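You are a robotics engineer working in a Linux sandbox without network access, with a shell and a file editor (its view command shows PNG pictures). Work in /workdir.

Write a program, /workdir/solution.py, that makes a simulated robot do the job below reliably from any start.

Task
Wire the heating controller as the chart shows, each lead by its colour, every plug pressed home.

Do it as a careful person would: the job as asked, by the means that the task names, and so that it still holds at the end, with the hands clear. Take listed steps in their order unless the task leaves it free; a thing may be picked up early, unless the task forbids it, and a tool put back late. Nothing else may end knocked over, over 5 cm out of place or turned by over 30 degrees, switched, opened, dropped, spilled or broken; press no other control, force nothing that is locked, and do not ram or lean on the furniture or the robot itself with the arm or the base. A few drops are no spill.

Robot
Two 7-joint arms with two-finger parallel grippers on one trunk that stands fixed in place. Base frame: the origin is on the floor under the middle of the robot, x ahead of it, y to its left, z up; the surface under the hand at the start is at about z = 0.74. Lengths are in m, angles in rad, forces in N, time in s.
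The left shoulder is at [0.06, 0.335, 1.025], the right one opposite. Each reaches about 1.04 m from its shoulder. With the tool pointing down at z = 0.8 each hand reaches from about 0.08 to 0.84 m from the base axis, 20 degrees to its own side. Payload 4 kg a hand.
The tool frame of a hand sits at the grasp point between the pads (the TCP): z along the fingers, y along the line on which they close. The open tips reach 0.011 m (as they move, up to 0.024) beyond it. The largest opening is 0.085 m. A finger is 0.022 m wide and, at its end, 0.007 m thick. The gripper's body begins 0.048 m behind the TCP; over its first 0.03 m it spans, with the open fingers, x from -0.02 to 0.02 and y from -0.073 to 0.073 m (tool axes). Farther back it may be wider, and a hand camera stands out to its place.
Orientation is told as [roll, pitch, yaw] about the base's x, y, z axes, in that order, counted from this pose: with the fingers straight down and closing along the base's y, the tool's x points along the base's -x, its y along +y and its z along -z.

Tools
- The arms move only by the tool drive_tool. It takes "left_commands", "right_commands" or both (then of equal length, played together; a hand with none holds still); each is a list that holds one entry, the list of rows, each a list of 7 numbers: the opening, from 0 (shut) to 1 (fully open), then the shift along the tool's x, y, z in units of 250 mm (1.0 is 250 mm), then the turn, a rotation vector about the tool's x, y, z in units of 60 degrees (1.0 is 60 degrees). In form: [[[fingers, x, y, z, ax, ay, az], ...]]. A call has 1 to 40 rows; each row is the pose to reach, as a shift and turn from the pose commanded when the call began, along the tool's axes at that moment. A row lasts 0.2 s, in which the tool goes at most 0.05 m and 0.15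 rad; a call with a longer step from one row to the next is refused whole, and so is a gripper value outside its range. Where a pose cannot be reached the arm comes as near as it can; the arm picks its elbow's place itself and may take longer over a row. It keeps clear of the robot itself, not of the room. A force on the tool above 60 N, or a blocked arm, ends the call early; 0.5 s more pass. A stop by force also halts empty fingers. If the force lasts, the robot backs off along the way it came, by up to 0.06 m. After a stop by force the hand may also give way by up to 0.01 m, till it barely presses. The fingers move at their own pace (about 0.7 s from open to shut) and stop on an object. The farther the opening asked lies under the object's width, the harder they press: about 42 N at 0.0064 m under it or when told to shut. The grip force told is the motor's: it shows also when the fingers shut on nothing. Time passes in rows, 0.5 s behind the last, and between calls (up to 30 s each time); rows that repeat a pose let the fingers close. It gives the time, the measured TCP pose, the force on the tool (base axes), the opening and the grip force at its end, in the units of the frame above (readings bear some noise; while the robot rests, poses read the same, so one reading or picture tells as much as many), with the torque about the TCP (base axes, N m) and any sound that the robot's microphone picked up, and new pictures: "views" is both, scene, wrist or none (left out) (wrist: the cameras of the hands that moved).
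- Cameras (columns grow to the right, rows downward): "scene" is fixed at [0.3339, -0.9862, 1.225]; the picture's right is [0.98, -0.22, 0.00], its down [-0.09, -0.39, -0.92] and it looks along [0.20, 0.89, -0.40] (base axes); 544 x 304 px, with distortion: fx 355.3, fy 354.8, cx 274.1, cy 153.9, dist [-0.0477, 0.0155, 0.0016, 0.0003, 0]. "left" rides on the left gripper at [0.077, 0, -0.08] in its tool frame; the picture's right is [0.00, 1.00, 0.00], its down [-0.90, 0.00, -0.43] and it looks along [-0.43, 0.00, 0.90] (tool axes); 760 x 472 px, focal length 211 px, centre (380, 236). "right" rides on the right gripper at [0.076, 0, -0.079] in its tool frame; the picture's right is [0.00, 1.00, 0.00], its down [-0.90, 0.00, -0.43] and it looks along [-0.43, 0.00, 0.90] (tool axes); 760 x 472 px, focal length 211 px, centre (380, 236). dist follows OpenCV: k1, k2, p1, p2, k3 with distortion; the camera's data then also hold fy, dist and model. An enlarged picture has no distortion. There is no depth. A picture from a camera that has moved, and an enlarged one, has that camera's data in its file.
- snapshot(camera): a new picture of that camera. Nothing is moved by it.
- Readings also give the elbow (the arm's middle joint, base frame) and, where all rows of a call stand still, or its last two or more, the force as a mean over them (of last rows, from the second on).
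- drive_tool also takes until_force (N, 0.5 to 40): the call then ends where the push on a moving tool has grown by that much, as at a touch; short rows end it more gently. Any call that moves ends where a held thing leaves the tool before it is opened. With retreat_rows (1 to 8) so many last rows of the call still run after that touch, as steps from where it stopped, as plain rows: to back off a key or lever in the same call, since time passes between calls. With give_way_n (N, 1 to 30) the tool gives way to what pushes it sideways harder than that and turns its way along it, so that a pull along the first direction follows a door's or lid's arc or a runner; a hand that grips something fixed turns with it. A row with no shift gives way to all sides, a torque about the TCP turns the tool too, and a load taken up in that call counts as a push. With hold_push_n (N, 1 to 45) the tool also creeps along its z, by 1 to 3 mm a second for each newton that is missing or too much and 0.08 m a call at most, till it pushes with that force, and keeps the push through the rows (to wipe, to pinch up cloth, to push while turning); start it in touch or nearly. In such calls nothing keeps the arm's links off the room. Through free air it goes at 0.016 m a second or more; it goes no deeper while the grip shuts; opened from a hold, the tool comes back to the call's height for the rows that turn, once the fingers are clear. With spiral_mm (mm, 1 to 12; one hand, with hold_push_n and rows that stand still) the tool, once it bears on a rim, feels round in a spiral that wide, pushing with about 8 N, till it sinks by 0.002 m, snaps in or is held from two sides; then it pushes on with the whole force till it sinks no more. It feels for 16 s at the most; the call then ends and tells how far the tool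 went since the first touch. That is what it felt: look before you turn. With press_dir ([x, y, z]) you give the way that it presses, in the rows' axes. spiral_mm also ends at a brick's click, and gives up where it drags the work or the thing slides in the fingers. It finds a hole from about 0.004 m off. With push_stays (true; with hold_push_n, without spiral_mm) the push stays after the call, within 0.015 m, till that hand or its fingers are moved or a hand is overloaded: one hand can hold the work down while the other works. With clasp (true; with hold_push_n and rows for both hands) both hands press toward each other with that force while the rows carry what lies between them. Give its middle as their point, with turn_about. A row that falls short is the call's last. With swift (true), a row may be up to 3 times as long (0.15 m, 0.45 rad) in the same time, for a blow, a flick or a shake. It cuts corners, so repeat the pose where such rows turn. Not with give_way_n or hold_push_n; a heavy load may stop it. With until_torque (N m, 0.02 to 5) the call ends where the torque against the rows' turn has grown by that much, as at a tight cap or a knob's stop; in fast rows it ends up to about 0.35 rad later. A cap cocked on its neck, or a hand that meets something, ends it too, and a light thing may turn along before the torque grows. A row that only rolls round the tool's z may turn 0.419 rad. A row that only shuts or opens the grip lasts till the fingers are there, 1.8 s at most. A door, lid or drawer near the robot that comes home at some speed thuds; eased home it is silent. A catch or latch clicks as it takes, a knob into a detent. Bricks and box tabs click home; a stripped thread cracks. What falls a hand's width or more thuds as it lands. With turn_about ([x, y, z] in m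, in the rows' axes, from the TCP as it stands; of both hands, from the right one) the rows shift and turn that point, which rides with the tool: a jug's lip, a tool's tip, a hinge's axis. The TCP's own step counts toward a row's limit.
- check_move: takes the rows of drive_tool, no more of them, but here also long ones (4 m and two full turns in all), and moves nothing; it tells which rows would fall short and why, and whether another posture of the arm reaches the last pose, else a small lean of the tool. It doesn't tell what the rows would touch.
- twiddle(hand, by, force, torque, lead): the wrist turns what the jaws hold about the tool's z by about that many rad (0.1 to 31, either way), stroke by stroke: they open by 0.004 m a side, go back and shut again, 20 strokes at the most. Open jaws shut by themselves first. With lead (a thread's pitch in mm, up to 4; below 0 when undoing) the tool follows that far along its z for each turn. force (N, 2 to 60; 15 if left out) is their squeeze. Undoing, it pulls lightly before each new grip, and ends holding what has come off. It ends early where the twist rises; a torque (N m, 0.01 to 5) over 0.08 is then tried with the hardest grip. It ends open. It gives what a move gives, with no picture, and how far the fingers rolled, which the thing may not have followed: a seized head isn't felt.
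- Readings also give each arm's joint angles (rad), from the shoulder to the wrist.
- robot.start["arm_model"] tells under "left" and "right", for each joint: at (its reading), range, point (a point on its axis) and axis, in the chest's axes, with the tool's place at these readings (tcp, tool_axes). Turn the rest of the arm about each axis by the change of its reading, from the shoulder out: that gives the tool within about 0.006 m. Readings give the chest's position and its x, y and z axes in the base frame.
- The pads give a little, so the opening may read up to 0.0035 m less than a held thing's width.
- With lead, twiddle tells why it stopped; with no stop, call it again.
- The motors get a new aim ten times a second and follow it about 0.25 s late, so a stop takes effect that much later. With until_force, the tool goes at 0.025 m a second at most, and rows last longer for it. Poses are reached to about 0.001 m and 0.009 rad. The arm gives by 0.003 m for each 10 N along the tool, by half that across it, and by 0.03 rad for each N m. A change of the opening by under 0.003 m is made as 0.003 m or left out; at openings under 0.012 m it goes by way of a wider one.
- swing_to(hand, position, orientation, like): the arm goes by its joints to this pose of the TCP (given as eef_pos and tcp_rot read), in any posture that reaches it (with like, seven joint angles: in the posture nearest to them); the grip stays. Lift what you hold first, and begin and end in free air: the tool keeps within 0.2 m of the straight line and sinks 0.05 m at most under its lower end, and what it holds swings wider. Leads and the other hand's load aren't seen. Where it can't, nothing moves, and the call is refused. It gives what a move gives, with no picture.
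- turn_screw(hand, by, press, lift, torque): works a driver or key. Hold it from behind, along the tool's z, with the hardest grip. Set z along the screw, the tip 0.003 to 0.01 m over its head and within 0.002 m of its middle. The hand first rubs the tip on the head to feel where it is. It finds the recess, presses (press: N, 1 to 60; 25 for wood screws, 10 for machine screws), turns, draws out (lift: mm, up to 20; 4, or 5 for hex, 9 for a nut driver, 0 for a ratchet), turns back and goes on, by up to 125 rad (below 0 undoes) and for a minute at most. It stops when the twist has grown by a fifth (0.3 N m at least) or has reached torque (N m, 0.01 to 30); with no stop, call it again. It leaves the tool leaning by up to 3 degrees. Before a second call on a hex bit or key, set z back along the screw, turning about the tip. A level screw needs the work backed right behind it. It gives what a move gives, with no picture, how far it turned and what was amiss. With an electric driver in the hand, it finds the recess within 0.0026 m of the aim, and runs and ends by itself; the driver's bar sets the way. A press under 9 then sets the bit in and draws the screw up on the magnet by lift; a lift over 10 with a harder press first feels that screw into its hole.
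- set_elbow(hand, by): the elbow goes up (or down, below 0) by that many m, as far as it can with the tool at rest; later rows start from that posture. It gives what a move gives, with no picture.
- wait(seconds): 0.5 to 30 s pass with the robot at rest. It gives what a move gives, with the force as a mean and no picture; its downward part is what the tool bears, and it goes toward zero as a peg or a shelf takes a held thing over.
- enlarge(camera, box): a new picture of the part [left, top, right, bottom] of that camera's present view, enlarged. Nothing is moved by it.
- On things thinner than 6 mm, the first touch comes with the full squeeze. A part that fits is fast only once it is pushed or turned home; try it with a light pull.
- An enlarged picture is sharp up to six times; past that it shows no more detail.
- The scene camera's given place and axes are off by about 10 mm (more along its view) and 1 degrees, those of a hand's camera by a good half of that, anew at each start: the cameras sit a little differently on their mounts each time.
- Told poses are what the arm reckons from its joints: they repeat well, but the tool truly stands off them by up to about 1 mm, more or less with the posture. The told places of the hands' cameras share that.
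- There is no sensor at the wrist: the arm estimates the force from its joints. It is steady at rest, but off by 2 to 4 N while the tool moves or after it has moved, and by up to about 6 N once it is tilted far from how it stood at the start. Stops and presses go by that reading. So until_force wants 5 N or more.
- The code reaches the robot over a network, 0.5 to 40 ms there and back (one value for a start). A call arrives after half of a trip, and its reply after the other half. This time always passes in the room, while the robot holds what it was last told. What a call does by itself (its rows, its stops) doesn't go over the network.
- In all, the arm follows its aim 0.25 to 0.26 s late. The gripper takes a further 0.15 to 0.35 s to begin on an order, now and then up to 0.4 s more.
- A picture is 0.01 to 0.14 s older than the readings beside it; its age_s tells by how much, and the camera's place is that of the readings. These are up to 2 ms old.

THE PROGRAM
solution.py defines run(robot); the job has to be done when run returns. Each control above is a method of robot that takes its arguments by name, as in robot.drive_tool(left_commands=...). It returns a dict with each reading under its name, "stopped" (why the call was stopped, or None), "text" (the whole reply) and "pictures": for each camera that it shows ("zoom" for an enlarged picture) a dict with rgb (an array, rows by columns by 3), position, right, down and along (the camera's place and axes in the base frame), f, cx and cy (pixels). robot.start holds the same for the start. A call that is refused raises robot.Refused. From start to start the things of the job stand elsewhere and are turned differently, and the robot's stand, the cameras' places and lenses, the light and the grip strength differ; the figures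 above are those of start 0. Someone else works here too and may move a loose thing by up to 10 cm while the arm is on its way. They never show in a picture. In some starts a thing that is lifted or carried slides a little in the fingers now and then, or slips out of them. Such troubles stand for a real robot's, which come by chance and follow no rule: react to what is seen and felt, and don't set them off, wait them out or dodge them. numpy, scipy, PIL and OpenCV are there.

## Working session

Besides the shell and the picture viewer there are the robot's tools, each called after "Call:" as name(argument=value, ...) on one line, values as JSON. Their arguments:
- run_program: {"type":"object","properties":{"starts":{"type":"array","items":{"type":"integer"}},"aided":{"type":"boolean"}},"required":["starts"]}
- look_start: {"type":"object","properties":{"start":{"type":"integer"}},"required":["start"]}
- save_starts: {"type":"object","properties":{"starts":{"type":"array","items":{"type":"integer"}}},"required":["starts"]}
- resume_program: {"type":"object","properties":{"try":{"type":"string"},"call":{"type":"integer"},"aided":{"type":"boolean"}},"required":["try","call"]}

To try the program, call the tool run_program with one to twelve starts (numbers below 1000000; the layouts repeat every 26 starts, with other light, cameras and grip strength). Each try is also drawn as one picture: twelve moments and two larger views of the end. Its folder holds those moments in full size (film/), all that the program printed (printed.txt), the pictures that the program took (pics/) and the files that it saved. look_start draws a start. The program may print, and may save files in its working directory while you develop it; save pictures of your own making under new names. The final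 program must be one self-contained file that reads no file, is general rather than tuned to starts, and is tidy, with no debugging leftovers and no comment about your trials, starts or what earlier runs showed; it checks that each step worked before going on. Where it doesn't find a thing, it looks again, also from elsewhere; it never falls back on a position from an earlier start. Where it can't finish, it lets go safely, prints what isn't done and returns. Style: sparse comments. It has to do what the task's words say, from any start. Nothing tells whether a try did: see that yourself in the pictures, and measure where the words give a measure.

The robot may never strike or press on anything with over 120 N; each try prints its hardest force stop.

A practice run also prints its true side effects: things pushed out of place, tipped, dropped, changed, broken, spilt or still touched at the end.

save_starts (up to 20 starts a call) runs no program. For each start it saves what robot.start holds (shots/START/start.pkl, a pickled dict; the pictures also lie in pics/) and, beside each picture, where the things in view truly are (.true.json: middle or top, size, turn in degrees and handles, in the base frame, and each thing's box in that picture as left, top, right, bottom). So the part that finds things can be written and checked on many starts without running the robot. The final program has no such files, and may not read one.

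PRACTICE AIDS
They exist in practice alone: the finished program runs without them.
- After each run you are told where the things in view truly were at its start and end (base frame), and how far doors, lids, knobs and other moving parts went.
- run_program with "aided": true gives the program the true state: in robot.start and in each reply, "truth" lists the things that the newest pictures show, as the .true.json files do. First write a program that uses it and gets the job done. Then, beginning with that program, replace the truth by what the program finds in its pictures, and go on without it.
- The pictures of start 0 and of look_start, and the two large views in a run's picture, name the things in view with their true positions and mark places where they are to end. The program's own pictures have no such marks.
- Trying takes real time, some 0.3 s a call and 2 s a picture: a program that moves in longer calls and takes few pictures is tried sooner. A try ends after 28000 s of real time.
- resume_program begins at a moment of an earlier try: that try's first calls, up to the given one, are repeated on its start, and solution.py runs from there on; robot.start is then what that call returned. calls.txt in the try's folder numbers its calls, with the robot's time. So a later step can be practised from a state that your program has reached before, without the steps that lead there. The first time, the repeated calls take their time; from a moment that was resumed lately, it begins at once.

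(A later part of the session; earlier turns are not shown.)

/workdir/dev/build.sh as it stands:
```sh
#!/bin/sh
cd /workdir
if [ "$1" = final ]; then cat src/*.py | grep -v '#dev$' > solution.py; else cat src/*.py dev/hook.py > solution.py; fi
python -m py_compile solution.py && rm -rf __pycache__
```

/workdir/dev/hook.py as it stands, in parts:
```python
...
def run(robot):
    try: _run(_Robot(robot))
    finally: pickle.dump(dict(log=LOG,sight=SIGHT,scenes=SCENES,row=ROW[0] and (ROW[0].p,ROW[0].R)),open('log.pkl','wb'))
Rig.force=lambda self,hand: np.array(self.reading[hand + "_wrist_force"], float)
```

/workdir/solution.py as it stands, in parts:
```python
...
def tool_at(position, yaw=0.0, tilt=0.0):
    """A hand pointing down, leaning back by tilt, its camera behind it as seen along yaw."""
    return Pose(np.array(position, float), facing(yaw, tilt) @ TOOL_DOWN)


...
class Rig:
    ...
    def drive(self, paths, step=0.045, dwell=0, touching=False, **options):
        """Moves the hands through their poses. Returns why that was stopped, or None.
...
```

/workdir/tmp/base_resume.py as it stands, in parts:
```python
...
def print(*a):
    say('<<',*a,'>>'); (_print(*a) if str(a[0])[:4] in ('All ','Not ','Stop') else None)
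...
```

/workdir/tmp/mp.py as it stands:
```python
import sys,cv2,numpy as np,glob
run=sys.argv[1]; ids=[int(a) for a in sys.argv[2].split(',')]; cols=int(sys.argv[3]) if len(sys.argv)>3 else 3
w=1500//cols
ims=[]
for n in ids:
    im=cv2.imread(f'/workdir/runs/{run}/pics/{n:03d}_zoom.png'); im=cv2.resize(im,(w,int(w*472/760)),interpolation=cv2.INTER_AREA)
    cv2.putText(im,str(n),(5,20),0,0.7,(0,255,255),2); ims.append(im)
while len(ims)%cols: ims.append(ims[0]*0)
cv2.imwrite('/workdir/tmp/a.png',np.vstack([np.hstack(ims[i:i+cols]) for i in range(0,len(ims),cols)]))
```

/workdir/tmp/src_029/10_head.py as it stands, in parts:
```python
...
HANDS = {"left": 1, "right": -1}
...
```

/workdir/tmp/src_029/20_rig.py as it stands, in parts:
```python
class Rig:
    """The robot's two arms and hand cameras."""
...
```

```bash
cd /workdir; cp tmp/solution_029.py solution.py; ls runs/029_start5605/pics | grep png | tail -60 | tr '\n' ' '; python - <<'EOF'
import pickle,glob
f=sorted(glob.glob('/workdir/shots/*/start.pkl'))[0]
s=pickle.load(open(f,'rb'))
for h in ('left','right'):
    m=s['arm_model'][h]
    print(h, m.keys() if isinstance(m,dict) else type(m))
    js=m['joints'] if isinstance(m,dict) and 'joints' in m else m
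    for j in js: print(j)
EOF
grep -n "flip_wrist" -r src; grep -n "#dev" -r src
```

```text
275_zoom.png 283_zoom.png 293_zoom.png 294_zoom.png 309_zoom.png 316_zoom.png 317_zoom.png 332_zoom.png 343_zoom.png 344_zoom.png 347_zoom.png 355_zoom.png 365_zoom.png 366_zoom.png 367_zoom.png 368_zoom.png 370_zoom.png 371_zoom.png 372_zoom.png 373_zoom.png 374_zoom.png 375_zoom.png 376_zoom.png 377_zoom.png 380_zoom.png 381_zoom.png 382_zoom.png 383_zoom.png 385_zoom.png 386_zoom.png 387_zoom.png 388_zoom.png 389_zoom.png 390_zoom.png 391_zoom.png 393_zoom.png 406_zoom.png 407_zoom.png 408_zoom.png 409_zoom.png 411_zoom.png 412_zoom.png 413_zoom.png 414_zoom.png 415_zoom.png 416_zoom.png 417_zoom.png 418_zoom.png 443_zoom.png 444_zoom.png 445_zoom.png 446_zoom.png 448_zoom.png 449_zoom.png 450_zoom.png 451_zoom.png 452_zoom.png 453_zoom.png 454_zoom.png 455_zoom.png left dict_keys(['at', 'range', 'point', 'axis', 'slides', 'tcp', 'tool_axes'])
at
range
point
axis
slides
tcp
tool_axes
right dict_keys(['at', 'range', 'point', 'axis', 'slides', 'tcp', 'tool_axes'])
at
range
point
axis
slides
tcp
tool_axes
src/20_rig.py:80:    def flip_wrist(self, hand):
src/60_job.py:505:            rig.flip_wrist(hand)
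src/60_job.py:140:                    NOTE.update(socket=socket)  #dev
src/60_job.py:145:                    say("%s %.1f/%.2f" % (socket[:1] + socket[-2:], offsets[0], score))  #dev
src/60_job.py:219:        NOTE.update(held=(held.p, held.R)); say("a%.0f c%.0f w%.1f" % (1000 * ahead, 1000 * clearance, 1000 * rig.width(hand)))  #dev
src/60_job.py:231:        if np.linalg.norm(self.rig.force(hand)) > 8: say("F", self.rig.force(hand).round())  #dev
src/60_job.py:326:        say("tug", plug.pose.local(spot.p)[:2].round(3), shift[:2].round(3)); NOTE.update(tug=(spot.p, shift))  #dev
src/60_job.py:336:        say("w%.1f" % (1000 * rig.width(hand)))  #dev
src/60_job.py:344:        else: print("tug stopped", rig.force(hand).round(), (rig.pose(hand).p - grasp.p).round(3))  #dev
src/60_job.py:352:        say("[%.1f %.1f %.0f %.2f]" % (offsets[0], offsets[2], offsets[4], score))  #dev
src/60_job.py:373:            say("%.1f/%.0fN" % (1000 * out, -rig.force(hand)[0]))  #dev
src/60_job.py:386:        say("snap" if snapped() else "-")  #dev
src/60_job.py:415:            say({k: round(1000 * float(v)) for k, v in scene.snags(socket).items()})  #dev
src/60_job.py:418:        say(hand[0], round(np.degrees(tilt)))  #dev
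src/60_job.py:475:            NOTE.clear(); NOTE.update(seated=set(self.seated), n=len(LOG))  #dev
src/60_job.py:481:            note_plan(self, planner, socket)  #dev
src/60_job.py:488:            if set(self.rig.sounds.split()) - {"snap"}: print("heard", self.rig.sounds.split())  #dev
src/60_job.py:494:        say("\ninspect")  #dev
src/60_job.py:496:        if doubtful: print("again", {k: round(1000 * float(v), 1) for k, v in doubtful.items()})  #dev
src/60_job.py:511:        NOTE.clear(); NOTE.update(seated=set(self.seated), n=len(LOG)); self.overview()  #dev
```

```bash
cd /workdir; python tmp/mp.py 029_start5605 370,371,372,373,411,412,413,414,448,449,450,451 4; python - <<'EOF'
import pickle,glob
f=sorted(glob.glob('/workdir/shots/*/start.pkl'))[0]
s=pickle.load(open(f,'rb'))
for h in ('left','right'):
    m=s['arm_model'][h]; print(m['at'],m['range'])
EOF
```

```text
[0.04643, 0.57735, -0.64438, 1.25873, 0.33894, 1.41092, 2.47872] [[-3.05433, 3.05433], [-2.19911, 2.19911], [-3.05433, 3.05433], [0.03491, 2.53073], [-3.05433, 3.05433], [-2.04204, 2.04204], [-3.05433, 3.05433]]
[-0.6147, 0.57631, -1.25699, 1.56434, 0.55327, 1.40656, 2.45341] [[-3.05433, 3.05433], [-2.19911, 2.19911], [-3.05433, 3.05433], [0.03491, 2.53073], [-3.05433, 3.05433], [-2.04204, 2.04204], [-3.05433, 3.05433]]
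```

View /workdir/tmp/a.png

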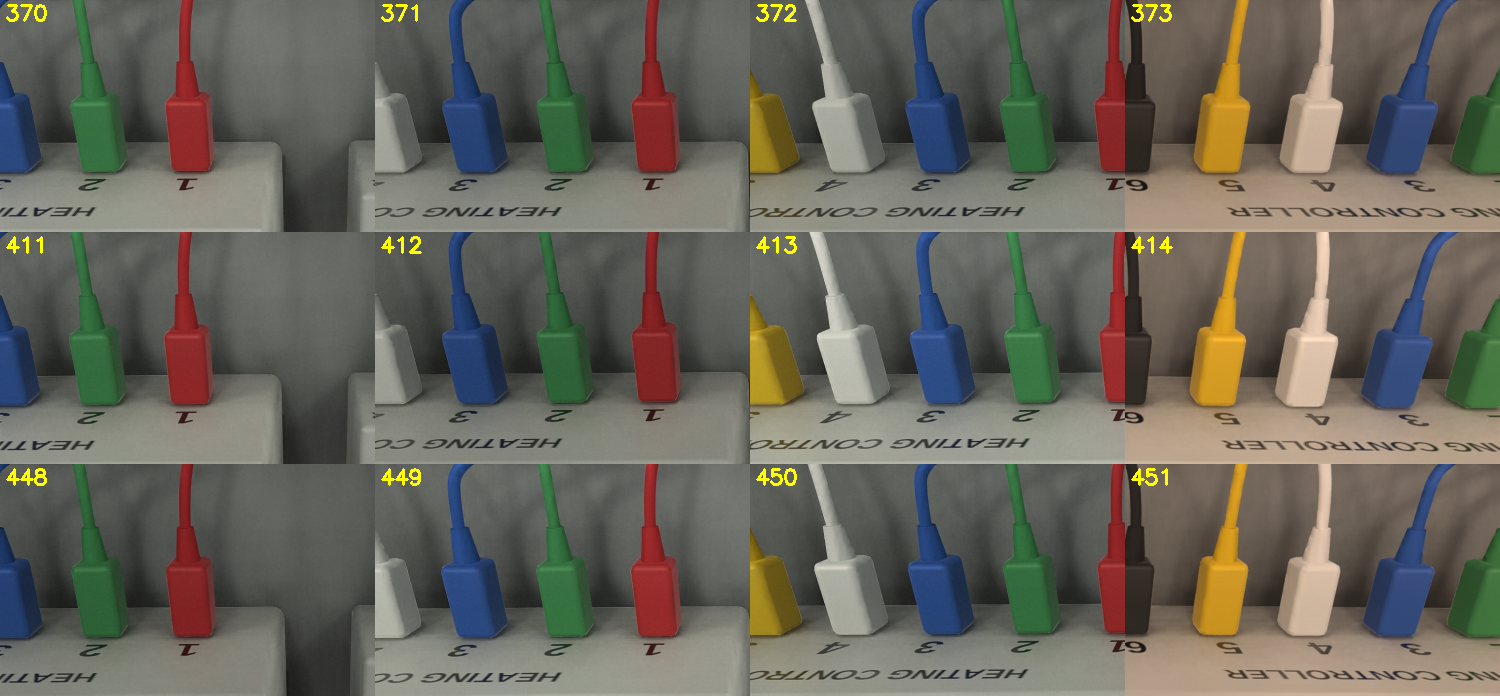

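```bash
cd /workdir; cat >> dev/hook.py <<'EOF'
JOINTS=[]
_drive=Rig.drive
def _drive2(self,paths,*a,**k):
    r=_drive(self,paths,*a,**k)
    f=sys._getframe(1)
    while f.f_code.co_name in ('move','grip','relax'): f=f.f_back
    JOINTS.append((self.reading['time'],f.f_code.co_name,{h:(self.reading[h+'_joint angles'],self.reading[h+'_eef_pos'],self.reading[h+'_tcp_rot'],self.reading[h+'_elbow']) for h in HANDS},'out of reach' in self.reading['text']))
    return r
Rig.drive=_drive2
EOF
sed -i 's/pickle.dump(dict(log=LOG,/pickle.dump(dict(joints=JOINTS,log=LOG,/' dev/hook.py; dev/build.sh; sed -n 75,95p src/20_rig.py; sed -n 440,540p src/60_job.py
```

```text
        try:
            return "every row is in reach" in self.robot.check_move(**arguments)
        except self.robot.Refused:
            return False

    def flip_wrist(self, hand):
        """Takes the wrist's other posture, in which the last joint has room to turn either way."""
        angles = np.array(self.reading[hand + "_joint angles"], float)
        if abs(angles[6]) < np.pi / 2:
            return
        angles[4:] = wrap(angles[4] + np.pi), -angles[5], wrap(angles[6] + np.pi)
        try:
            self.reading.update(self.robot.swing_to(hand=hand, position=self.reading[hand + "_eef_pos"],
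                                                    orientation=self.reading[hand + "_tcp_rot"], like=angles.tolist()))
        except self.robot.Refused:
            return
        self.aim[hand] = self.pose(hand)

    def relax(self, hand):
        """Takes the push off a hand that is in touch."""
        self.move(hand, self.pose(hand), step=0.004, touching=True)
            raise
        self.seated.add(socket)

    def press_again(self, socket, out):
        """Feels for the plug in a socket and presses it home; an empty socket is to be wired anew."""
        rig = self.rig
        held = level_hold(self.TILTS[0], 0.003)
        grasp = self.home(socket, out) @ held.inverse()
        hand = hand_for(grasp.p[1])
        for opening in (self.PLUG_OPENING, 0.035):
            self.approach(hand, grasp.shifted(0.1 * UP), opening)
            if self.lower(hand, grasp) < 0.005:
                break
            self.let_go()
        else:
            raise Trouble("the fingers met something beside the socket")
        rig.grip(hand, 0)
        if rig.width(hand) < 0.012:
            self.seated.remove(socket)
        elif not self.press(hand, socket, held, entered=True):
            raise Trouble("the plug does not go home")

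    def attempt(self, socket, step, *arguments):
        """Runs a step and leaves the hands open and raised. Returns the trouble it met, or None."""
        try:
            step(socket, *arguments)
        except (Trouble, self.rig.robot.Refused) as trouble:
            print(f"{COLOUR_AT[socket]} plug, {socket}: {trouble}")
            return trouble
        finally:
            self.let_go()
        return None

    def wire_loose(self):
        while len(self.seated) < len(SOCKETS) and self.failures.total() < 40:
            NOTE.clear(); NOTE.update(seated=set(self.seated), n=len(LOG))  #dev
            scene = self.overview()
            if not scene.plugs:
                return
            planner = Planner(scene, self.failures)
            socket = planner.next_socket()
            note_plan(self, planner, socket)  #dev
            self.rig.sounds = ""
            trouble = self.attempt(socket, self.wire, scene)
            if trouble:
                self.failures[socket] += 1
                if isinstance(trouble, Blocked) or (self.failures[socket] % 2 == 0 and not isinstance(trouble, Moved)):
                    self.attempt(socket, self.pull_free, scene)
            if set(self.rig.sounds.split()) - {"snap"}: print("heard", self.rig.sounds.split())  #dev
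            if "pop" in self.rig.sounds and len(self.seated) < len(SOCKETS):
                self.secure()

    def secure(self):
        """Presses home whatever has worked loose. Returns whether all seated plugs were found home."""
        say("\ninspect")  #dev
        doubtful = self.inspect()
        if doubtful: print("again", {k: round(1000 * float(v), 1) for k, v in doubtful.items()})  #dev
        self.unsure = {socket for socket, out in sorted(doubtful.items())
                       if self.attempt(socket, self.press_again, out)}
        return not doubtful

    def run(self):
        rig = self.rig
        rig.drive({hand: [tool_at([0.42, 0.3 * sign, 1.0])] for hand, sign in HANDS.items()}, dwell=1)
        for hand in HANDS:
            rig.flip_wrist(hand)
        self.row = Survey(rig).run()
        for _ in range(4):
            self.wire_loose()
            if self.secure() and len(self.seated) == len(SOCKETS):
                break
        NOTE.clear(); NOTE.update(seated=set(self.seated), n=len(LOG)); self.overview()  #dev

    def withdraw(self):
        self.let_go()
        self.rig.opening = dict.fromkeys(HANDS, FULL_OPENING)
        self.rig.drive({hand: [self.rig.aim[hand].shifted(0.05 * UP), tool_at([0.42, 0.3 * sign, 1.0])]
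                        for hand, sign in HANDS.items()})


def run(robot):
    job = Job(Rig(robot))
    try:
        job.run()
    except (Trouble, robot.Refused) as trouble:
        print("Stopped:", trouble)
    job.withdraw()
    missing = [f"{COLOUR_AT[socket]} plug to {socket}" for socket in SOCKETS if socket not in job.seated - job.unsure]
    print("Not done: " + ", ".join(missing) if missing else "All twelve plugs are home.")
```

Call:
run_program(starts=[5605,5578,5551,5848,5875,5443], aided=true)

```text
start 5605: the program ran to its end; ended at 487 s after 322 calls; force stops 0; side effects: none; picture: runs/031_start5605/film.png
truly, at the start (base frame, m): red lead middle [0.423, 0.215, 0.743]; red lead plug middle [0.539, 0.288, 0.747], turned -75.0 degrees; red lead plug middle [0.56, 0.21, 0.747], turned -75.0 degrees; blue lead middle [0.509, 0.486, 0.743]; blue lead plug middle [0.647, 0.482, 0.747], turned -109.0 degrees; blue lead plug middle [0.621, 0.406, 0.747], turned -109.0 degrees; yellow lead middle [0.533, 0.195, 0.743]; yellow lead plug middle [0.661, 0.244, 0.747], turned -86.0 degrees; yellow lead plug middle [0.666, 0.164, 0.747], turned -86.0 degrees; green lead middle [0.548, -0.237, 0.743]; green lead plug middle [0.632, -0.128, 0.747], turned -61.0 degrees; green lead plug middle [0.671, -0.199, 0.747], turned -61.0 degrees; white lead middle [0.471, 0.053, 0.743]; white lead plug middle [0.606, 0.031, 0.747], turned -116.0 degrees; white lead plug middle [0.571, -0.041, 0.747], turned -116.0 degrees; black lead middle [0.467, -0.271, 0.743]
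truly, at the end (base frame, m): red lead middle [0.606, 0.289, 0.755]; red lead plug middle [0.711, 0.445, 0.774], turned -90.0 degrees; red lead plug middle [0.711, 0.135, 0.774], turned -90.0 degrees; blue lead middle [0.632, 0.202, 0.767]; blue lead plug middle [0.711, 0.34, 0.774], turned -89.0 degrees; blue lead plug middle [0.711, 0.067, 0.774], turned -90.0 degrees; yellow lead middle [0.591, 0.114, 0.754]; yellow lead plug middle [0.711, 0.235, 0.774], turned -90.0 degrees; yellow lead plug middle [0.711, -0.001, 0.774], turned -90.0 degrees; green lead middle [0.593, -0.022, 0.755]; green lead plug middle [0.711, 0.101, 0.774], turned -90.0 degrees; green lead plug middle [0.711, -0.134, 0.774], turned -92.0 degrees; white lead middle [0.598, -0.103, 0.755]; white lead plug middle [0.711, 0.033, 0.774], turned -90.0 degrees; white lead plug middle [0.711, -0.24, 0.774], turned -90.0 degrees; black lead middle [0.605, -0.19, 0.757]
All twelve plugs are home.

start 5578: the program ran to its end; ended at 487 s after 306 calls; force stops 0; side effects: none; picture: runs/031_start5578/film.png
truly, at the start (base frame, m): red lead middle [0.499, 0.143, 0.743]; red lead plug middle [0.633, 0.172, 0.747], turned -95.0 degrees; red lead plug middle [0.627, 0.092, 0.747], turned -95.0 degrees; blue lead middle [0.38, 0.3, 0.743]; blue lead plug middle [0.516, 0.316, 0.747], turned -100.0 degrees; blue lead plug middle [0.502, 0.237, 0.747], turned -100.0 degrees; yellow lead middle [0.404, 0.0, 0.743]; yellow lead plug middle [0.541, 0.005, 0.747], turned -105.0 degrees; yellow lead plug middle [0.521, -0.072, 0.747], turned -105.0 degrees; green lead middle [0.391, -0.337, 0.743]; green lead plug middle [0.522, -0.298, 0.747], turned -90.0 degrees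; green lead plug middle [0.522, -0.378, 0.747], turned -90.0 degrees; white lead middle [0.48, -0.141, 0.743]; white lead plug middle [0.601, -0.062, 0.747], turned -87.0 degrees; white lead plug middle [0.606, -0.142, 0.747], turned -87.0 degrees; black lead middle [0.448, -0.494, 0.743]
truly, at the end (base frame, m): red lead middle [0.556, 0.139, 0.755]; red lead plug middle [0.661, 0.295, 0.774], turned -90.0 degrees; red lead plug middle [0.661, -0.015, 0.774], turned -90.0 degrees; blue lead middle [0.547, 0.054, 0.757]; blue lead plug middle [0.661, 0.19, 0.774], turned -90.0 degrees; blue lead plug middle [0.661, -0.083, 0.774], turned -90.0 degrees; yellow lead middle [0.541, -0.032, 0.755]; yellow lead plug middle [0.661, 0.085, 0.774], turned -90.0 degrees; yellow lead plug middle [0.661, -0.151, 0.774], turned -90.0 degrees; green lead middle [0.543, -0.162, 0.756]; green lead plug middle [0.661, -0.049, 0.774], turned -90.0 degrees; green lead plug middle [0.661, -0.285, 0.774], turned -90.0 degrees; white lead middle [0.549, -0.265, 0.755]; white lead plug middle [0.661, -0.117, 0.774], turned -90.0 degrees; white lead plug middle [0.661, -0.39, 0.774], turned -90.0 degrees; black lead middle [0.555, -0.34, 0.758]
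All twelve plugs are home.

start 5551: the program ran to its end; ended at 709 s after 459 calls; force stops 0; side effects: none; picture: runs/031_start5551/film.png
truly, at the start (base frame, m): red lead middle [0.33, 0.14, 0.743]; red lead plug middle [0.456, 0.193, 0.747], turned -84.0 degrees; red lead plug middle [0.464, 0.114, 0.747], turned -84.0 degrees; blue lead middle [0.407, 0.266, 0.743]; blue lead plug middle [0.509, 0.357, 0.747], turned -65.0 degrees; blue lead plug middle [0.543, 0.285, 0.747], turned -65.0 degrees; yellow lead middle [0.434, 0.074, 0.743]; yellow lead plug middle [0.557, 0.147, 0.747], turned -106.0 degrees; yellow lead plug middle [0.535, 0.071, 0.747], turned -106.0 degrees; green lead middle [0.287, -0.121, 0.741]; green lead plug middle [0.423, -0.136, 0.747], turned -113.0 degrees; green lead plug middle [0.392, -0.209, 0.748], turned -113.0 degrees; white lead middle [0.402, -0.174, 0.743]; white lead plug middle [0.511, -0.092, 0.747], turned -70.0 degrees; white lead plug middle [0.539, -0.167, 0.747], turned -70.0 degrees; black lead middle [0.356, -0.433, 0.743]
truly, at the end (base frame, m): red lead middle [0.506, 0.185, 0.755]; red lead plug middle [0.611, 0.345, 0.774], turned -89.0 degrees; red lead plug middle [0.611, 0.035, 0.774], turned -90.0 degrees; blue lead middle [0.523, 0.059, 0.772]; blue lead plug middle [0.611, 0.24, 0.774], turned -90.0 degrees; blue lead plug middle [0.611, -0.034, 0.774], turned -89.0 degrees; yellow lead middle [0.5, 0.0, 0.76]; yellow lead plug middle [0.611, 0.135, 0.774], turned -89.0 degrees; yellow lead plug middle [0.61, -0.101, 0.775], turned -92.0 degrees; green lead middle [0.491, -0.115, 0.755]; green lead plug middle [0.611, 0.001, 0.774], turned -90.0 degrees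; green lead plug middle [0.611, -0.235, 0.774], turned -90.0 degrees; white lead middle [0.497, -0.202, 0.754]; white lead plug middle [0.611, -0.067, 0.774], turned -90.0 degrees; white lead plug middle [0.611, -0.34, 0.774], turned -90.0 degrees; black lead middle [0.505, -0.29, 0.757]
All twelve plugs are home.

start 5848: the program ran to its end; ended at 490 s after 304 calls; force stops 0; side effects: none; picture: runs/031_start5848/film.png
truly, at the start (base frame, m): red lead middle [0.496, 0.196, 0.743]; red lead plug middle [0.629, 0.232, 0.747], turned -92.0 degrees; red lead plug middle [0.626, 0.152, 0.747], turned -92.0 degrees; blue lead middle [0.35, 0.253, 0.742]; blue lead plug middle [0.487, 0.262, 0.747], turned -103.0 degrees; blue lead plug middle [0.468, 0.184, 0.748], turned -103.0 degrees; yellow lead middle [0.487, 0.033, 0.743]; yellow lead plug middle [0.61, 0.094, 0.747], turned -81.0 degrees; yellow lead plug middle [0.622, 0.015, 0.747], turned -81.0 degrees; green lead middle [0.484, -0.347, 0.743]; green lead plug middle [0.586, -0.27, 0.747], turned -59.0 degrees; green lead plug middle [0.628, -0.338, 0.747], turned -59.0 degrees; white lead middle [0.459, -0.139, 0.743]; white lead plug middle [0.574, -0.065, 0.747], turned -74.0 degrees; white lead plug middle [0.596, -0.142, 0.747], turned -74.0 degrees; black lead middle [0.394, -0.438, 0.743]
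truly, at the end (base frame, m): red lead middle [0.555, 0.189, 0.756]; red lead plug middle [0.661, 0.345, 0.774], turned -90.0 degrees; red lead plug middle [0.661, 0.035, 0.774], turned -90.0 degrees; blue lead middle [0.547, 0.102, 0.757]; blue lead plug middle [0.661, 0.24, 0.774], turned -90.0 degrees; blue lead plug middle [0.661, -0.033, 0.774], turned -91.0 degrees; yellow lead middle [0.541, 0.015, 0.754]; yellow lead plug middle [0.661, 0.135, 0.774], turned -90.0 degrees; yellow lead plug middle [0.661, -0.101, 0.774], turned -91.0 degrees; green lead middle [0.542, -0.107, 0.756]; green lead plug middle [0.661, 0.001, 0.774], turned -89.0 degrees; green lead plug middle [0.661, -0.235, 0.774], turned -90.0 degrees; white lead middle [0.549, -0.209, 0.754]; white lead plug middle [0.661, -0.067, 0.774], turned -90.0 degrees; white lead plug middle [0.661, -0.34, 0.774], turned -90.0 degrees; black lead middle [0.555, -0.29, 0.757]
All twelve plugs are home.

start 5875: the program ran to its end; ended at 628 s after 425 calls; force stops 0; side effects: none; picture: runs/031_start5875/film.png
truly, at the start (base frame, m): red lead middle [0.384, 0.146, 0.743]; red lead plug middle [0.519, 0.126, 0.747], turned -115.0 degrees; red lead plug middle [0.485, 0.054, 0.747], turned -115.0 degrees; blue lead middle [0.395, 0.306, 0.743]; blue lead plug middle [0.532, 0.302, 0.747], turned -109.0 degrees; blue lead plug middle [0.506, 0.226, 0.747], turned -109.0 degrees; yellow lead middle [0.4, -0.133, 0.743]; yellow lead plug middle [0.517, -0.061, 0.747], turned -75.0 degrees; yellow lead plug middle [0.537, -0.139, 0.747], turned -76.0 degrees; green lead middle [0.329, -0.319, 0.744]; green lead plug middle [0.464, -0.289, 0.748], turned -93.0 degrees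; green lead plug middle [0.455, -0.372, 0.747], turned -93.0 degrees; white lead middle [0.409, -0.299, 0.743]; white lead plug middle [0.503, -0.201, 0.747], turned -61.0 degrees; white lead plug middle [0.544, -0.27, 0.747], turned -61.0 degrees; black lead middle [0.305, -0.474, 0.742]
truly, at the end (base frame, m): red lead middle [0.506, 0.09, 0.756]; red lead plug middle [0.611, 0.245, 0.774], turned -90.0 degrees; red lead plug middle [0.611, -0.065, 0.774], turned -90.0 degrees; blue lead middle [0.528, 0.005, 0.761]; blue lead plug middle [0.611, 0.14, 0.774], turned -89.0 degrees; blue lead plug middle [0.611, -0.133, 0.774], turned -90.0 degrees; yellow lead middle [0.492, -0.087, 0.754]; yellow lead plug middle [0.611, 0.035, 0.774], turned -90.0 degrees; yellow lead plug middle [0.611, -0.201, 0.774], turned -90.0 degrees; green lead middle [0.491, -0.223, 0.754]; green lead plug middle [0.611, -0.099, 0.774], turned -90.0 degrees; green lead plug middle [0.61, -0.335, 0.773], turned -90.0 degrees; white lead middle [0.497, -0.301, 0.754]; white lead plug middle [0.611, -0.167, 0.774], turned -90.0 degrees; white lead plug middle [0.611, -0.44, 0.774], turned -90.0 degrees; black lead middle [0.505, -0.39, 0.756]
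All twelve plugs are home.

start 5443: the program ran to its end; ended at 500 s after 319 calls; force stops 0; side effects: none; picture: runs/031_start5443/film.png
truly, at the start (base frame, m): red lead middle [0.401, 0.23, 0.744]; red lead plug middle [0.534, 0.246, 0.747], turned -99.0 degrees; red lead plug middle [0.524, 0.167, 0.747], turned -100.0 degrees; blue lead middle [0.38, 0.317, 0.744]; blue lead plug middle [0.499, 0.402, 0.747], turned -70.0 degrees; blue lead plug middle [0.51, 0.314, 0.748], turned -67.0 degrees; yellow lead middle [0.456, 0.025, 0.744]; yellow lead plug middle [0.572, 0.101, 0.747], turned -73.0 degrees; yellow lead plug middle [0.591, 0.026, 0.747], turned -74.0 degrees; green lead middle [0.372, -0.073, 0.743]; green lead plug middle [0.51, -0.073, 0.747], turned -108.0 degrees; green lead plug middle [0.486, -0.149, 0.747], turned -107.0 degrees; white lead middle [0.481, -0.054, 0.744]; white lead plug middle [0.617, -0.077, 0.747], turned -112.0 degrees; white lead plug middle [0.58, -0.147, 0.747], turned -117.0 degrees; black lead middle [0.484, -0.323, 0.743]
truly, at the end (base frame, m): red lead middle [0.555, 0.239, 0.757]; red lead plug middle [0.661, 0.395, 0.774], turned -90.0 degrees; red lead plug middle [0.661, 0.085, 0.774], turned -90.0 degrees; blue lead middle [0.547, 0.156, 0.756]; blue lead plug middle [0.661, 0.29, 0.774], turned -90.0 degrees; blue lead plug middle [0.661, 0.017, 0.774], turned -91.0 degrees; yellow lead middle [0.541, 0.068, 0.755]; yellow lead plug middle [0.661, 0.185, 0.774], turned -90.0 degrees; yellow lead plug middle [0.66, -0.051, 0.775], turned -90.0 degrees; green lead middle [0.541, -0.071, 0.755]; green lead plug middle [0.661, 0.051, 0.774], turned -90.0 degrees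; green lead plug middle [0.661, -0.185, 0.774], turned -90.0 degrees; white lead middle [0.547, -0.151, 0.755]; white lead plug middle [0.661, -0.017, 0.774], turned -90.0 degrees; white lead plug middle [0.661, -0.29, 0.774], turned -90.0 degrees; black lead middle [0.555, -0.239, 0.756]
All twelve plugs are home.
```

```bash
cd /workdir; cp tmp/solution_029.py solution.py; cat > tmp/jt.py <<'EOF'
import pickle,glob,sys,numpy as np
np.set_printoptions(precision=2,suppress=True,linewidth=200)
for f in sorted(glob.glob(f'/workdir/runs/{sys.argv[1]}_*/log.pkl')):
    J=pickle.load(open(f,'rb'))['joints']
    print(f.split('/')[-2], 'short:', [(round(t),n) for t,n,_,s in J if s])
    for h in ('left','right'):
        A=np.array([j[2][h][0] for j in J[1:]]); E=np.array([j[2][h][3] for j in J[1:]])
        print('  ',h[0],A.min(0),A.max(0),'elbow z min %.2f'%E[:,2].min())
EOF
python tmp/jt.py 031; for s in 5605 5551 5875; do echo; echo == $s; grep -a "<<\|inspect" runs/031_start$s/detail.txt | cut -c1-330; done
```

```text
031_start5443 short: []
   l [-1.17  0.25 -1.07  0.85 -2.96 -1.44 -1.82] [ 0.47  1.01  0.07  2.33 -1.68  0.01  0.11] elbow z min 1.25
   r [-1.2   0.25 -1.04  0.85 -2.89 -1.47 -1.71] [ 0.64  1.12  0.29  2.14 -1.83 -0.1   0.24] elbow z min 1.21
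031_start5551 short: []
   l [-1.26  0.25 -1.49  0.95 -2.92 -1.49 -2.4 ] [ 0.72  1.32  0.14  2.13 -1.7  -0.27  1.27] elbow z min 1.14
   r [-1.32  0.25 -1.42  0.7  -2.9  -1.62 -2.41] [ 0.74  1.05  0.02  2.24 -1.03 -0.11  0.24] elbow z min 1.24
031_start5578 short: []
   l [-0.99  0.25 -0.84  0.54 -2.93 -1.58 -1.65] [ 0.76  1.14  0.17  2.14 -2.15 -0.16  0.27] elbow z min 1.20
   r [-1.32  0.31 -1.46  0.97 -2.6  -1.54 -2.01] [ 0.25  1.14 -0.38  2.2  -1.26 -0.29 -0.08] elbow z min 1.21
031_start5605 short: [(480, 'hover_both')]
   l [ 1.74 -1.41  1.26  0.64 -2.37 -1.81 -2.19] [ 3.06 -0.5   2.41  2.16 -1.41 -0.76 -0.05] elbow z min 1.10
   r [-1.04  0.26 -0.9   0.2  -2.9  -1.76 -1.86] [ 0.69  1.35 -0.03  2.13 -2.04 -0.32  0.24] elbow z min 1.12
031_start5848 short: []
   l [-1.18  0.25 -1.02  0.72 -2.97 -1.52 -2.33] [ 0.72  1.06  0.23  2.19 -2.07 -0.11  0.32] elbow z min 1.23
   r [-1.25  0.27 -1.16  0.92 -2.77 -1.46 -2.01] [ 0.3   1.08 -0.17  2.17 -1.36 -0.26  0.01] elbow z min 1.23
031_start5875 short: []
   l [-1.1   0.25 -0.86  0.69 -3.02 -1.52 -1.82] [ 0.77  1.13 -0.06  2.14 -1.98 -0.21  0.36] elbow z min 1.20
   r [-1.41  0.36 -1.5   1.15 -2.56 -1.52 -2.12] [ 0.51  1.13 -0.63  2.29 -1.06 -0.41  0.1 ] elbow z min 1.21

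== 5605
408 room th (1.4/1.4) {'green': 18} << white plug, room thermostat: its cord runs under another lead >> tug [-0.132  0.032] [-0.031  0.116] w2.8 
inspect hve -0.3/0.50 hmp -0.4/0.54 oor 0.1/0.71 rat 0.2/0.58 p 1 -0.4/0.49 p 2 -0.5/0.52 p 3 -0.4/0.52 p 4 0.4/0.61 p 5 0.4/0.49 p 6 0.4/0.70 sve 0.2/0.52 tor -0.2/0.49 << All twelve plugs are home. >> 

== 5551
244 port 5 (0.2/2.2) r 15 << yellow plug, port 5: the plug is under a cord >> tug [-0.039 -0.003] [-0.052  0.03 ] w3.2 << tug stopped [ 4.  2. -1.] [-0.02   0.015  0.031] >> 
341 port 5 (0.2/2.0) r 15 << yellow plug, port 5: the plug is under a cord >> tug [-0.098  0.017] [-0.028 -0.028] w2.7 << tug stopped [4. 2. 1.] [-0.011 -0.013  0.03 ] >> 
442 port 5 (3.1/3.4) {'blue': 93} << yellow plug, port 5: its cord runs under another lead >> tug [-0.097 -0.081] [-0.039 -0.01 ] w3.2 
498 port 5 (5.2/5.2) r 15 << yellow plug, port 5: the plug is under a cord >> tug [-0.063 -0.009] [0.   0.04] w3.2 
527 port 5 (3.4/3.4) {'blue': 82} << yellow plug, port 5: its cord runs under another lead >> tug [-0.135 -0.081] [0.  0.1] w3.2 
560 port 5 (1.6/1.6) l 15 a0 c5 w15.1 [-0.8 0.0 0 0.53] 4.7/10N -1.0/18N snap << heard ['pop', 'snap'] >> 
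inspect hve -0.9/0.03 hmp 0.3/0.50 oor 0.6/0.75 rat 0.4/0.60 p 1 0.5/0.46 p 2 0.7/0.50 p 3 0.4/0.48 p 4 0.2/0.64 p 5 0.0/0.49 p 6 0.5/0.69 sve 0.5/0.50 tor -0.7/0.50 << again {'hall valve': 0.0, 'tank sensor': 1.1} >> 0.4/2N -0.7/18N - 
637 hall va (3.9/3.9) l 15 << blue plug, hall valve: the plug is under a cord >> tug [-0.055 -0.022] [-0.077 -0.021] w2.7 
inspect hve 0.8/0.47 hmp 0.6/0.52 oor 0.7/0.75 rat 0.5/0.59 p 1 0.6/0.45 p 2 0.7/0.49 p 3 0.6/0.48 p 4 0.2/0.65 p 5 -0.1/0.51 p 6 0.3/0.72 sve 0.5/0.51 tor 0.5/0.50 << All twelve plugs are home. >> 

== 5875
279 port 3 (2.4/4.2) l 15 a0 c2 w14.8 << blue plug, port 3: the plug slipped out of the fingers >> 
inspect hve 1.0/0.49 hmp 1.1/0.52 oor -1.0/0.74 rat -1.0/0.55 p 1 0.4/0.47 p 2 0.5/0.48 p 3 0.3/0.48 p 4 0.1/0.61 p 5 0.1/0.47 p 6 0.1/0.66 sve -0.6/0.52 tor 0.5/0.46 << again {'outdoor sensor': 1.0, 'room thermostat': 1.0} >> 0.8/0N 0.6/21N - 1.1/2N 0.5/23N - 
inspect hve 1.1/0.49 hmp 0.7/0.51 oor -0.8/0.70 rat -0.9/0.54 p 1 0.2/0.48 p 2 0.2/0.48 p 3 0.2/0.48 p 4 0.3/0.62 p 5 0.3/0.47 p 6 0.2/0.64 sve -0.3/0.52 tor 0.1/0.46 << again {'outdoor sensor': 0.8, 'room thermostat': 0.9} >> 0.7/-1N 0.1/20N - 0.3/1N 0.4/22N - 
inspect hve 0.9/0.48 hmp 0.8/0.50 oor -0.9/0.70 rat -0.9/0.55 p 1 0.4/0.48 p 2 0.4/0.49 p 3 0.4/0.48 p 4 0.4/0.60 p 5 0.4/0.47 p 6 0.6/0.63 sve -0.2/0.51 tor 0.5/0.46 << again {'outdoor sensor': 0.9, 'room thermostat': 0.9} >> 0.5/-0N 0.3/21N - 1.1/-0N 0.6/21N - 
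inspect hve 0.9/0.48 hmp 0.8/0.51 oor -0.9/0.74 rat -0.8/0.55 p 1 0.3/0.48 p 2 0.3/0.48 p 3 0.2/0.48 p 4 0.1/0.60 p 5 0.1/0.47 p 6 0.2/0.63 sve -0.5/0.51 tor 0.3/0.46 << again {'outdoor sensor': 0.9, 'room thermostat': 0.8} >> 0.9/0N 0.7/19N - 0.6/-0N 0.4/21N - << All twelve plugs are home. >> 
```

```bash
cd /workdir; python - <<'EOF'
import pickle,glob,numpy as np
np.set_printoptions(precision=2,suppress=True,linewidth=200)
fs=sorted(glob.glob('/workdir/shots/*/start.pkl'),key=lambda f:int(f.split('/')[-2]))
print(len(fs))
for f in fs:
    s=pickle.load(open(f,'rb'))
    print(f.split('/')[-2], *[np.array(s[h+'_joint angles']) for h in ('left','right')], *[np.array(s[h+'_eef_pos']) for h in ('left','right')])
J=pickle.load(open('runs/031_start5605/log.pkl','rb'))['joints']
for j in J[:2]: print(j[0],j[1],j[2]['left'])
EOF
```

```text
26
0 [ 0.05  0.58 -0.64  1.26  0.34  1.41  2.48] [-0.61  0.58 -1.26  1.56  0.55  1.41  2.45] [0.53 0.13 1.02] [ 0.47 -0.27  1.02]
1 [-0.18  0.54 -0.86  1.32  0.4   1.46  2.5 ] [-0.19  0.31 -0.8   1.54  0.22  1.39  2.52] [0.51 0.18 1.05] [ 0.43 -0.17  1.06]
2 [-0.74  0.47 -1.58  1.54  0.47  1.61  2.32] [ 0.    0.54 -0.65  1.27  0.32  1.43  2.52] [0.4  0.23 1.11] [ 0.52 -0.15  1.04]
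3 [ 0.22  0.41 -0.49  1.41  0.2   1.36  2.42] [-0.75  0.58 -1.44  1.5   0.57  1.56  2.47] [0.45 0.09 1.04] [ 0.46 -0.29  1.07]
4 [ 0.28  0.39 -0.4   1.39  0.15  1.4   2.47] [-0.62  0.58 -1.32  1.49  0.56  1.5   2.45] [0.45 0.09 1.05] [ 0.48 -0.26  1.05]
5 [-0.22  0.3  -0.85  1.47  0.23  1.47  2.51] [-0.27  0.54 -0.9   1.43  0.42  1.38  2.49] [0.43 0.17 1.09] [ 0.5  -0.2   1.02]
6 [-0.56  0.52 -1.23  1.41  0.49  1.55  2.51] [ 0.14  0.41 -0.58  1.42  0.23  1.38  2.41] [0.48 0.26 1.08] [ 0.45 -0.1   1.04]
7 [ 0.01  0.35 -0.68  1.4   0.22  1.46  2.46] [-0.55  0.58 -1.1   1.4   0.52  1.47  2.6 ] [0.44 0.13 1.08] [ 0.51 -0.29  1.04]
8 [ 0.09  0.25 -0.45  1.35  0.11  1.57  2.62] [-0.09  0.56 -0.77  1.31  0.38  1.43  2.48] [0.43 0.16 1.12] [ 0.52 -0.16  1.03]
9 [-0.53  0.42 -1.33  1.49  0.41  1.54  2.35] [ 0.1   0.38 -0.6   1.4   0.21  1.42  2.44] [0.42 0.19 1.1 ] [ 0.45 -0.11  1.06]
10 [ 0.19  0.34 -0.47  1.25  0.15  1.59  2.51] [-0.53  0.58 -1.2   1.51  0.54  1.42  2.44] [0.44 0.12 1.12] [ 0.48 -0.25  1.03]
11 [-0.53  0.4  -0.99  1.48  0.34  1.44  2.68] [-0.06  0.35 -0.73  1.49  0.24  1.39  2.46] [0.47 0.27 1.06] [ 0.44 -0.14  1.06]
12 [-0.23  0.51 -0.84  1.41  0.38  1.39  2.53] [-0.22  0.28 -0.8   1.51  0.2   1.44  2.55] [0.5  0.2  1.03] [ 0.42 -0.18  1.08]
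13 [-0.47  0.42 -0.93  1.54  0.34  1.35  2.65] [-0.33  0.32 -1.    1.44  0.27  1.53  2.48] [0.48 0.26 1.04] [ 0.42 -0.18  1.11]
14 [ 0.33  0.38 -0.35  1.2   0.13  1.58  2.48] [-0.68  0.59 -1.32  1.61  0.58  1.4   2.45] [0.45 0.09 1.11] [ 0.47 -0.28  1.02]
15 [-0.88  0.45 -1.36  1.52  0.43  1.53  2.66] [ 0.14  0.41 -0.58  1.46  0.22  1.34  2.42] [0.44 0.32 1.09] [ 0.45 -0.11  1.03]
16 [ 0.27  0.36 -0.4   1.22  0.14  1.59  2.5 ] [-0.62  0.36 -1.34  1.5   0.35  1.55  2.44] [0.45 0.1  1.12] [ 0.41 -0.21  1.11]
17 [ 0.62  0.48  1.19  1.52 -0.45  1.44 -2.55] [ 0.28  0.4  -0.41  1.4   0.16  1.37  2.45] [0.49 0.39 1.04] [ 0.45 -0.09  1.04]
18 [ 0.41  0.41 -0.29  1.18  0.11  1.57  2.47] [ 0.84  0.46  1.36  1.59 -0.45  1.46 -2.59] [0.45 0.07 1.1 ] [ 0.47 -0.35  1.05]
19 [ 0.11  0.33 -0.53  1.4   0.16  1.45  2.51] [-0.23  0.27 -0.83  1.38  0.2   1.57  2.56] [0.44 0.13 1.08] [ 0.42 -0.18  1.12]
20 [ 0.18  0.35 -0.46  1.39  0.15  1.44  2.5 ] [-0.77  0.54 -1.42  1.47  0.53  1.58  2.52] [0.44 0.12 1.07] [ 0.46 -0.3   1.09]
21 [-0.01  0.54 -0.64  1.31  0.32  1.4   2.52] [-0.54  0.52 -1.21  1.39  0.48  1.55  2.5 ] [0.52 0.15 1.03] [ 0.48 -0.25  1.08]
22 [-0.57  0.46 -1.43  1.47  0.45  1.61  2.32] [-0.45  0.54 -1.06  1.52  0.48  1.36  2.49] [0.41 0.2  1.11] [ 0.49 -0.24  1.02]
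23 [ 0.22  0.32 -0.39  1.35  0.12  1.49  2.54] [-0.74  0.57 -1.28  1.5   0.55  1.48  2.59] [0.44 0.12 1.09] [ 0.48 -0.32  1.05]
24 [ 0.14  0.35 -0.52  1.38  0.17  1.46  2.48] [-0.5   0.53 -1.17  1.42  0.49  1.5   2.5 ] [0.44 0.12 1.08] [ 0.49 -0.24  1.06]
25 [ 0.16  0.35 -0.52  1.29  0.17  1.54  2.48] [-0.94  0.5  -1.5   1.51  0.5   1.59  2.6 ] [0.44 0.12 1.1 ] [ 0.43 -0.33  1.1 ]
1.7 run ([2.197, -0.75, 1.422, 1.845, 0.745, 1.47, 2.22], [0.4196, 0.2998, 1.0], [0.0, 0.0, 0.002], [0.2339, 0.5521, 1.337])
28.0 run ([2.786, -0.504, 1.908, 2.161, -1.73, -0.871, -1.775], [0.5007, 0.1496, 0.9504], [0.004, -0.607, 0.005], [0.2508, 0.3859, 1.3959])
```

Call:
save_starts(starts=[5605,5579,5631,15,41,67])

```text
shots/5605: start.pkl, pics/000_scene.true.json, pics/000_right.true.json, pics/000_left.true.json
shots/5579: start.pkl, pics/000_scene.true.json, pics/000_right.true.json, pics/000_left.true.json
shots/5631: start.pkl, pics/000_scene.true.json, pics/000_right.true.json, pics/000_left.true.json
shots/15: start.pkl, pics/000_scene.true.json, pics/000_right.true.json, pics/000_left.true.json
shots/41: start.pkl, pics/000_scene.true.json, pics/000_right.true.json, pics/000_left.true.json
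shots/67: start.pkl, pics/000_scene.true.json, pics/000_right.true.json, pics/000_left.true.json
```

Call:
save_starts(starts=[700001,700002,700003,700004,700005,700006,700007,700008,700009,700010,700011,700012,700013,700014,700015,700016,700017,700018,700019,700020])

```text
shots/700001: start.pkl, pics/000_scene.true.json, pics/000_right.true.json, pics/000_left.true.json
shots/700002: start.pkl, pics/000_scene.true.json, pics/000_right.true.json, pics/000_left.true.json
shots/700003: start.pkl, pics/000_scene.true.json, pics/000_right.true.json, pics/000_left.true.json
shots/700004: start.pkl, pics/000_scene.true.json, pics/000_right.true.json, pics/000_left.true.json
shots/700005: start.pkl, pics/000_scene.true.json, pics/000_right.true.json, pics/000_left.true.json
shots/700006: start.pkl, pics/000_scene.true.json, pics/000_right.true.json, pics/000_left.true.json
shots/700007: start.pkl, pics/000_scene.true.json, pics/000_right.true.json, pics/000_left.true.json
shots/700008: start.pkl, pics/000_scene.true.json, pics/000_right.true.json, pics/000_left.true.json
shots/700009: start.pkl, pics/000_scene.true.json, pics/000_right.true.json, pics/000_left.true.json
shots/700010: start.pkl, pics/000_scene.true.json, pics/000_right.true.json, pics/000_left.true.json
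shots/700011: start.pkl, pics/000_scene.true.json, pics/000_right.true.json, pics/000_left.true.json
shots/700012: start.pkl, pics/000_scene.true.json, pics/000_right.true.json, pics/000_left.true.json
shots/700013: start.pkl, pics/000_scene.true.json, pics/000_right.true.json, pics/000_left.true.json
shots/700014: start.pkl, pics/000_scene.true.json, pics/000_right.true.json, pics/000_left.true.json
shots/700015: start.pkl, pics/000_scene.true.json, pics/000_right.true.json, pics/000_left.true.json
shots/700016: start.pkl, pics/000_scene.true.json, pics/000_right.true.json, pics/000_left.true.json
shots/700017: start.pkl, pics/000_scene.true.json, pics/000_right.true.json, pics/000_left.true.json
shots/700018: start.pkl, pics/000_scene.true.json, pics/000_right.true.json, pics/000_left.true.json
shots/700019: start.pkl, pics/000_scene.true.json, pics/000_right.true.json, pics/000_left.true.json
shots/700020: start.pkl, pics/000_scene.true.json, pics/000_right.true.json, pics/000_left.true.json
```

Call:
save_starts(starts=[700021,700022,700023,700024,700025,700026,700027,700028,700029,700030,700031,700032,700033,700034,700035,700036,700037,700038,700039,700040])

```text
shots/700021: start.pkl, pics/000_scene.true.json, pics/000_right.true.json, pics/000_left.true.json
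shots/700022: start.pkl, pics/000_scene.true.json, pics/000_right.true.json, pics/000_left.true.json
shots/700023: start.pkl, pics/000_scene.true.json, pics/000_right.true.json, pics/000_left.true.json
shots/700024: start.pkl, pics/000_scene.true.json, pics/000_right.true.json, pics/000_left.true.json
shots/700025: start.pkl, pics/000_scene.true.json, pics/000_right.true.json, pics/000_left.true.json
shots/700026: start.pkl, pics/000_scene.true.json, pics/000_right.true.json, pics/000_left.true.json
shots/700027: start.pkl, pics/000_scene.true.json, pics/000_right.true.json, pics/000_left.true.json
shots/700028: start.pkl, pics/000_scene.true.json, pics/000_right.true.json, pics/000_left.true.json
shots/700029: start.pkl, pics/000_scene.true.json, pics/000_right.true.json, pics/000_left.true.json
shots/700030: start.pkl, pics/000_scene.true.json, pics/000_right.true.json, pics/000_left.true.json
shots/700031: start.pkl, pics/000_scene.true.json, pics/000_right.true.json, pics/000_left.true.json
shots/700032: start.pkl, pics/000_scene.true.json, pics/000_right.true.json, pics/000_left.true.json
shots/700033: start.pkl, pics/000_scene.true.json, pics/000_right.true.json, pics/000_left.true.json
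shots/700034: start.pkl, pics/000_scene.true.json, pics/000_right.true.json, pics/000_left.true.json
shots/700035: start.pkl, pics/000_scene.true.json, pics/000_right.true.json, pics/000_left.true.json
shots/700036: start.pkl, pics/000_scene.true.json, pics/000_right.true.json, pics/000_left.true.json
shots/700037: start.pkl, pics/000_scene.true.json, pics/000_right.true.json, pics/000_left.true.json
shots/700038: start.pkl, pics/000_scene.true.json, pics/000_right.true.json, pics/000_left.true.json
shots/700039: start.pkl, pics/000_scene.true.json, pics/000_right.true.json, pics/000_left.true.json
shots/700040: start.pkl, pics/000_scene.true.json, pics/000_right.true.json, pics/000_left.true.json
```

```bash
cd /workdir; python - <<'EOF'
import pickle,glob,numpy as np
np.set_printoptions(precision=2,suppress=True,linewidth=200)
fs=sorted(glob.glob('/workdir/shots/*/start.pkl'),key=lambda f:int(f.split('/')[-2]))
print(len(fs))
P=[]
for f in fs:
    s=pickle.load(open(f,'rb'))
    for h in ('left','right'):
        a=np.array(s[h+'_joint angles']); P.append(np.array(s[h+'_eef_pos'])*[1,1 if h=='left' else -1,1])
        if a[1]<0.2 or a[2]>0 or a[2]<-1.6 or a[5]<1: print(f.split('/')[-2],h,a,np.array(s[h+'_eef_pos']),np.array(s[h+'_elbow']))
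print(np.min(P,0),np.max(P,0))
EOF
```

```text
71
17 left [ 0.62  0.48  1.19  1.52 -0.45  1.44 -2.55] [0.49 0.39 1.04] [0.23 0.22 1.39]
18 right [ 0.84  0.46  1.36  1.59 -0.45  1.46 -2.59] [ 0.47 -0.35  1.05] [ 0.2  -0.19  1.4 ]
41 left [ 1.03  0.31  1.39  1.51 -0.3   1.57 -2.79] [0.44 0.32 1.11] [0.14 0.22 1.42]
5605 left [ 2.1  -0.7   1.31  1.61  0.68  1.7   2.39] [0.43 0.34 1.09] [0.2  0.55 1.35]
5631 left [ 0.4   0.4   0.87  1.26 -0.3   1.61 -2.72] [0.51 0.39 1.11] [0.22 0.27 1.41]
700004 left [ 0.87  0.22  1.09  1.51 -0.19  1.53 -2.92] [0.44 0.32 1.11] [0.13 0.26 1.43]
700007 left [ 0.05  0.09 -0.25  1.51  0.02  1.54  2.84] [0.4  0.23 1.13] [0.1  0.33 1.44]
700015 left [ 0.51  0.41  0.93  1.33 -0.33  1.55 -2.75] [0.51 0.37 1.09] [0.22 0.25 1.41]
700030 left [ 2.29 -0.8   1.34  1.43  0.81  1.83  2.36] [0.47 0.33 1.1 ] [0.26 0.55 1.32]
700039 left [ 0.26  0.23  0.42  1.5  -0.1   1.43 -2.98] [0.47 0.35 1.08] [0.16 0.31 1.43]
[0.37 0.05 1.02] [0.54 0.39 1.13]
```

```bash
cd /workdir; dev/build.sh final; cat >> solution.py <<'EOF'

def run(robot):
    rig=Rig(robot)
    rig.drive({hand: [tool_at([0.42, 0.3 * sign, 1.0])] for hand, sign in HANDS.items()}, dwell=1)
    for hand in HANDS:
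        before=np.round(rig.reading[hand+'_joint angles'],1).tolist(); t=rig.reading['time']
        try:
            rig.reading.update(robot.swing_to(hand=hand, position=rig.reading[hand + "_eef_pos"], orientation=rig.reading[hand + "_tcp_rot"], like=[-0.7,0.5,-1.1,1.8,-2.6,-1.1,-0.9]))
            print(hand,before,np.round(rig.reading[hand+'_joint angles'],1).tolist(),round(rig.reading['time']-t),rig.reading['stopped'])
        except robot.Refused as e: print(hand,before,'refused',e)
EOF
```

```text
(no output)
```

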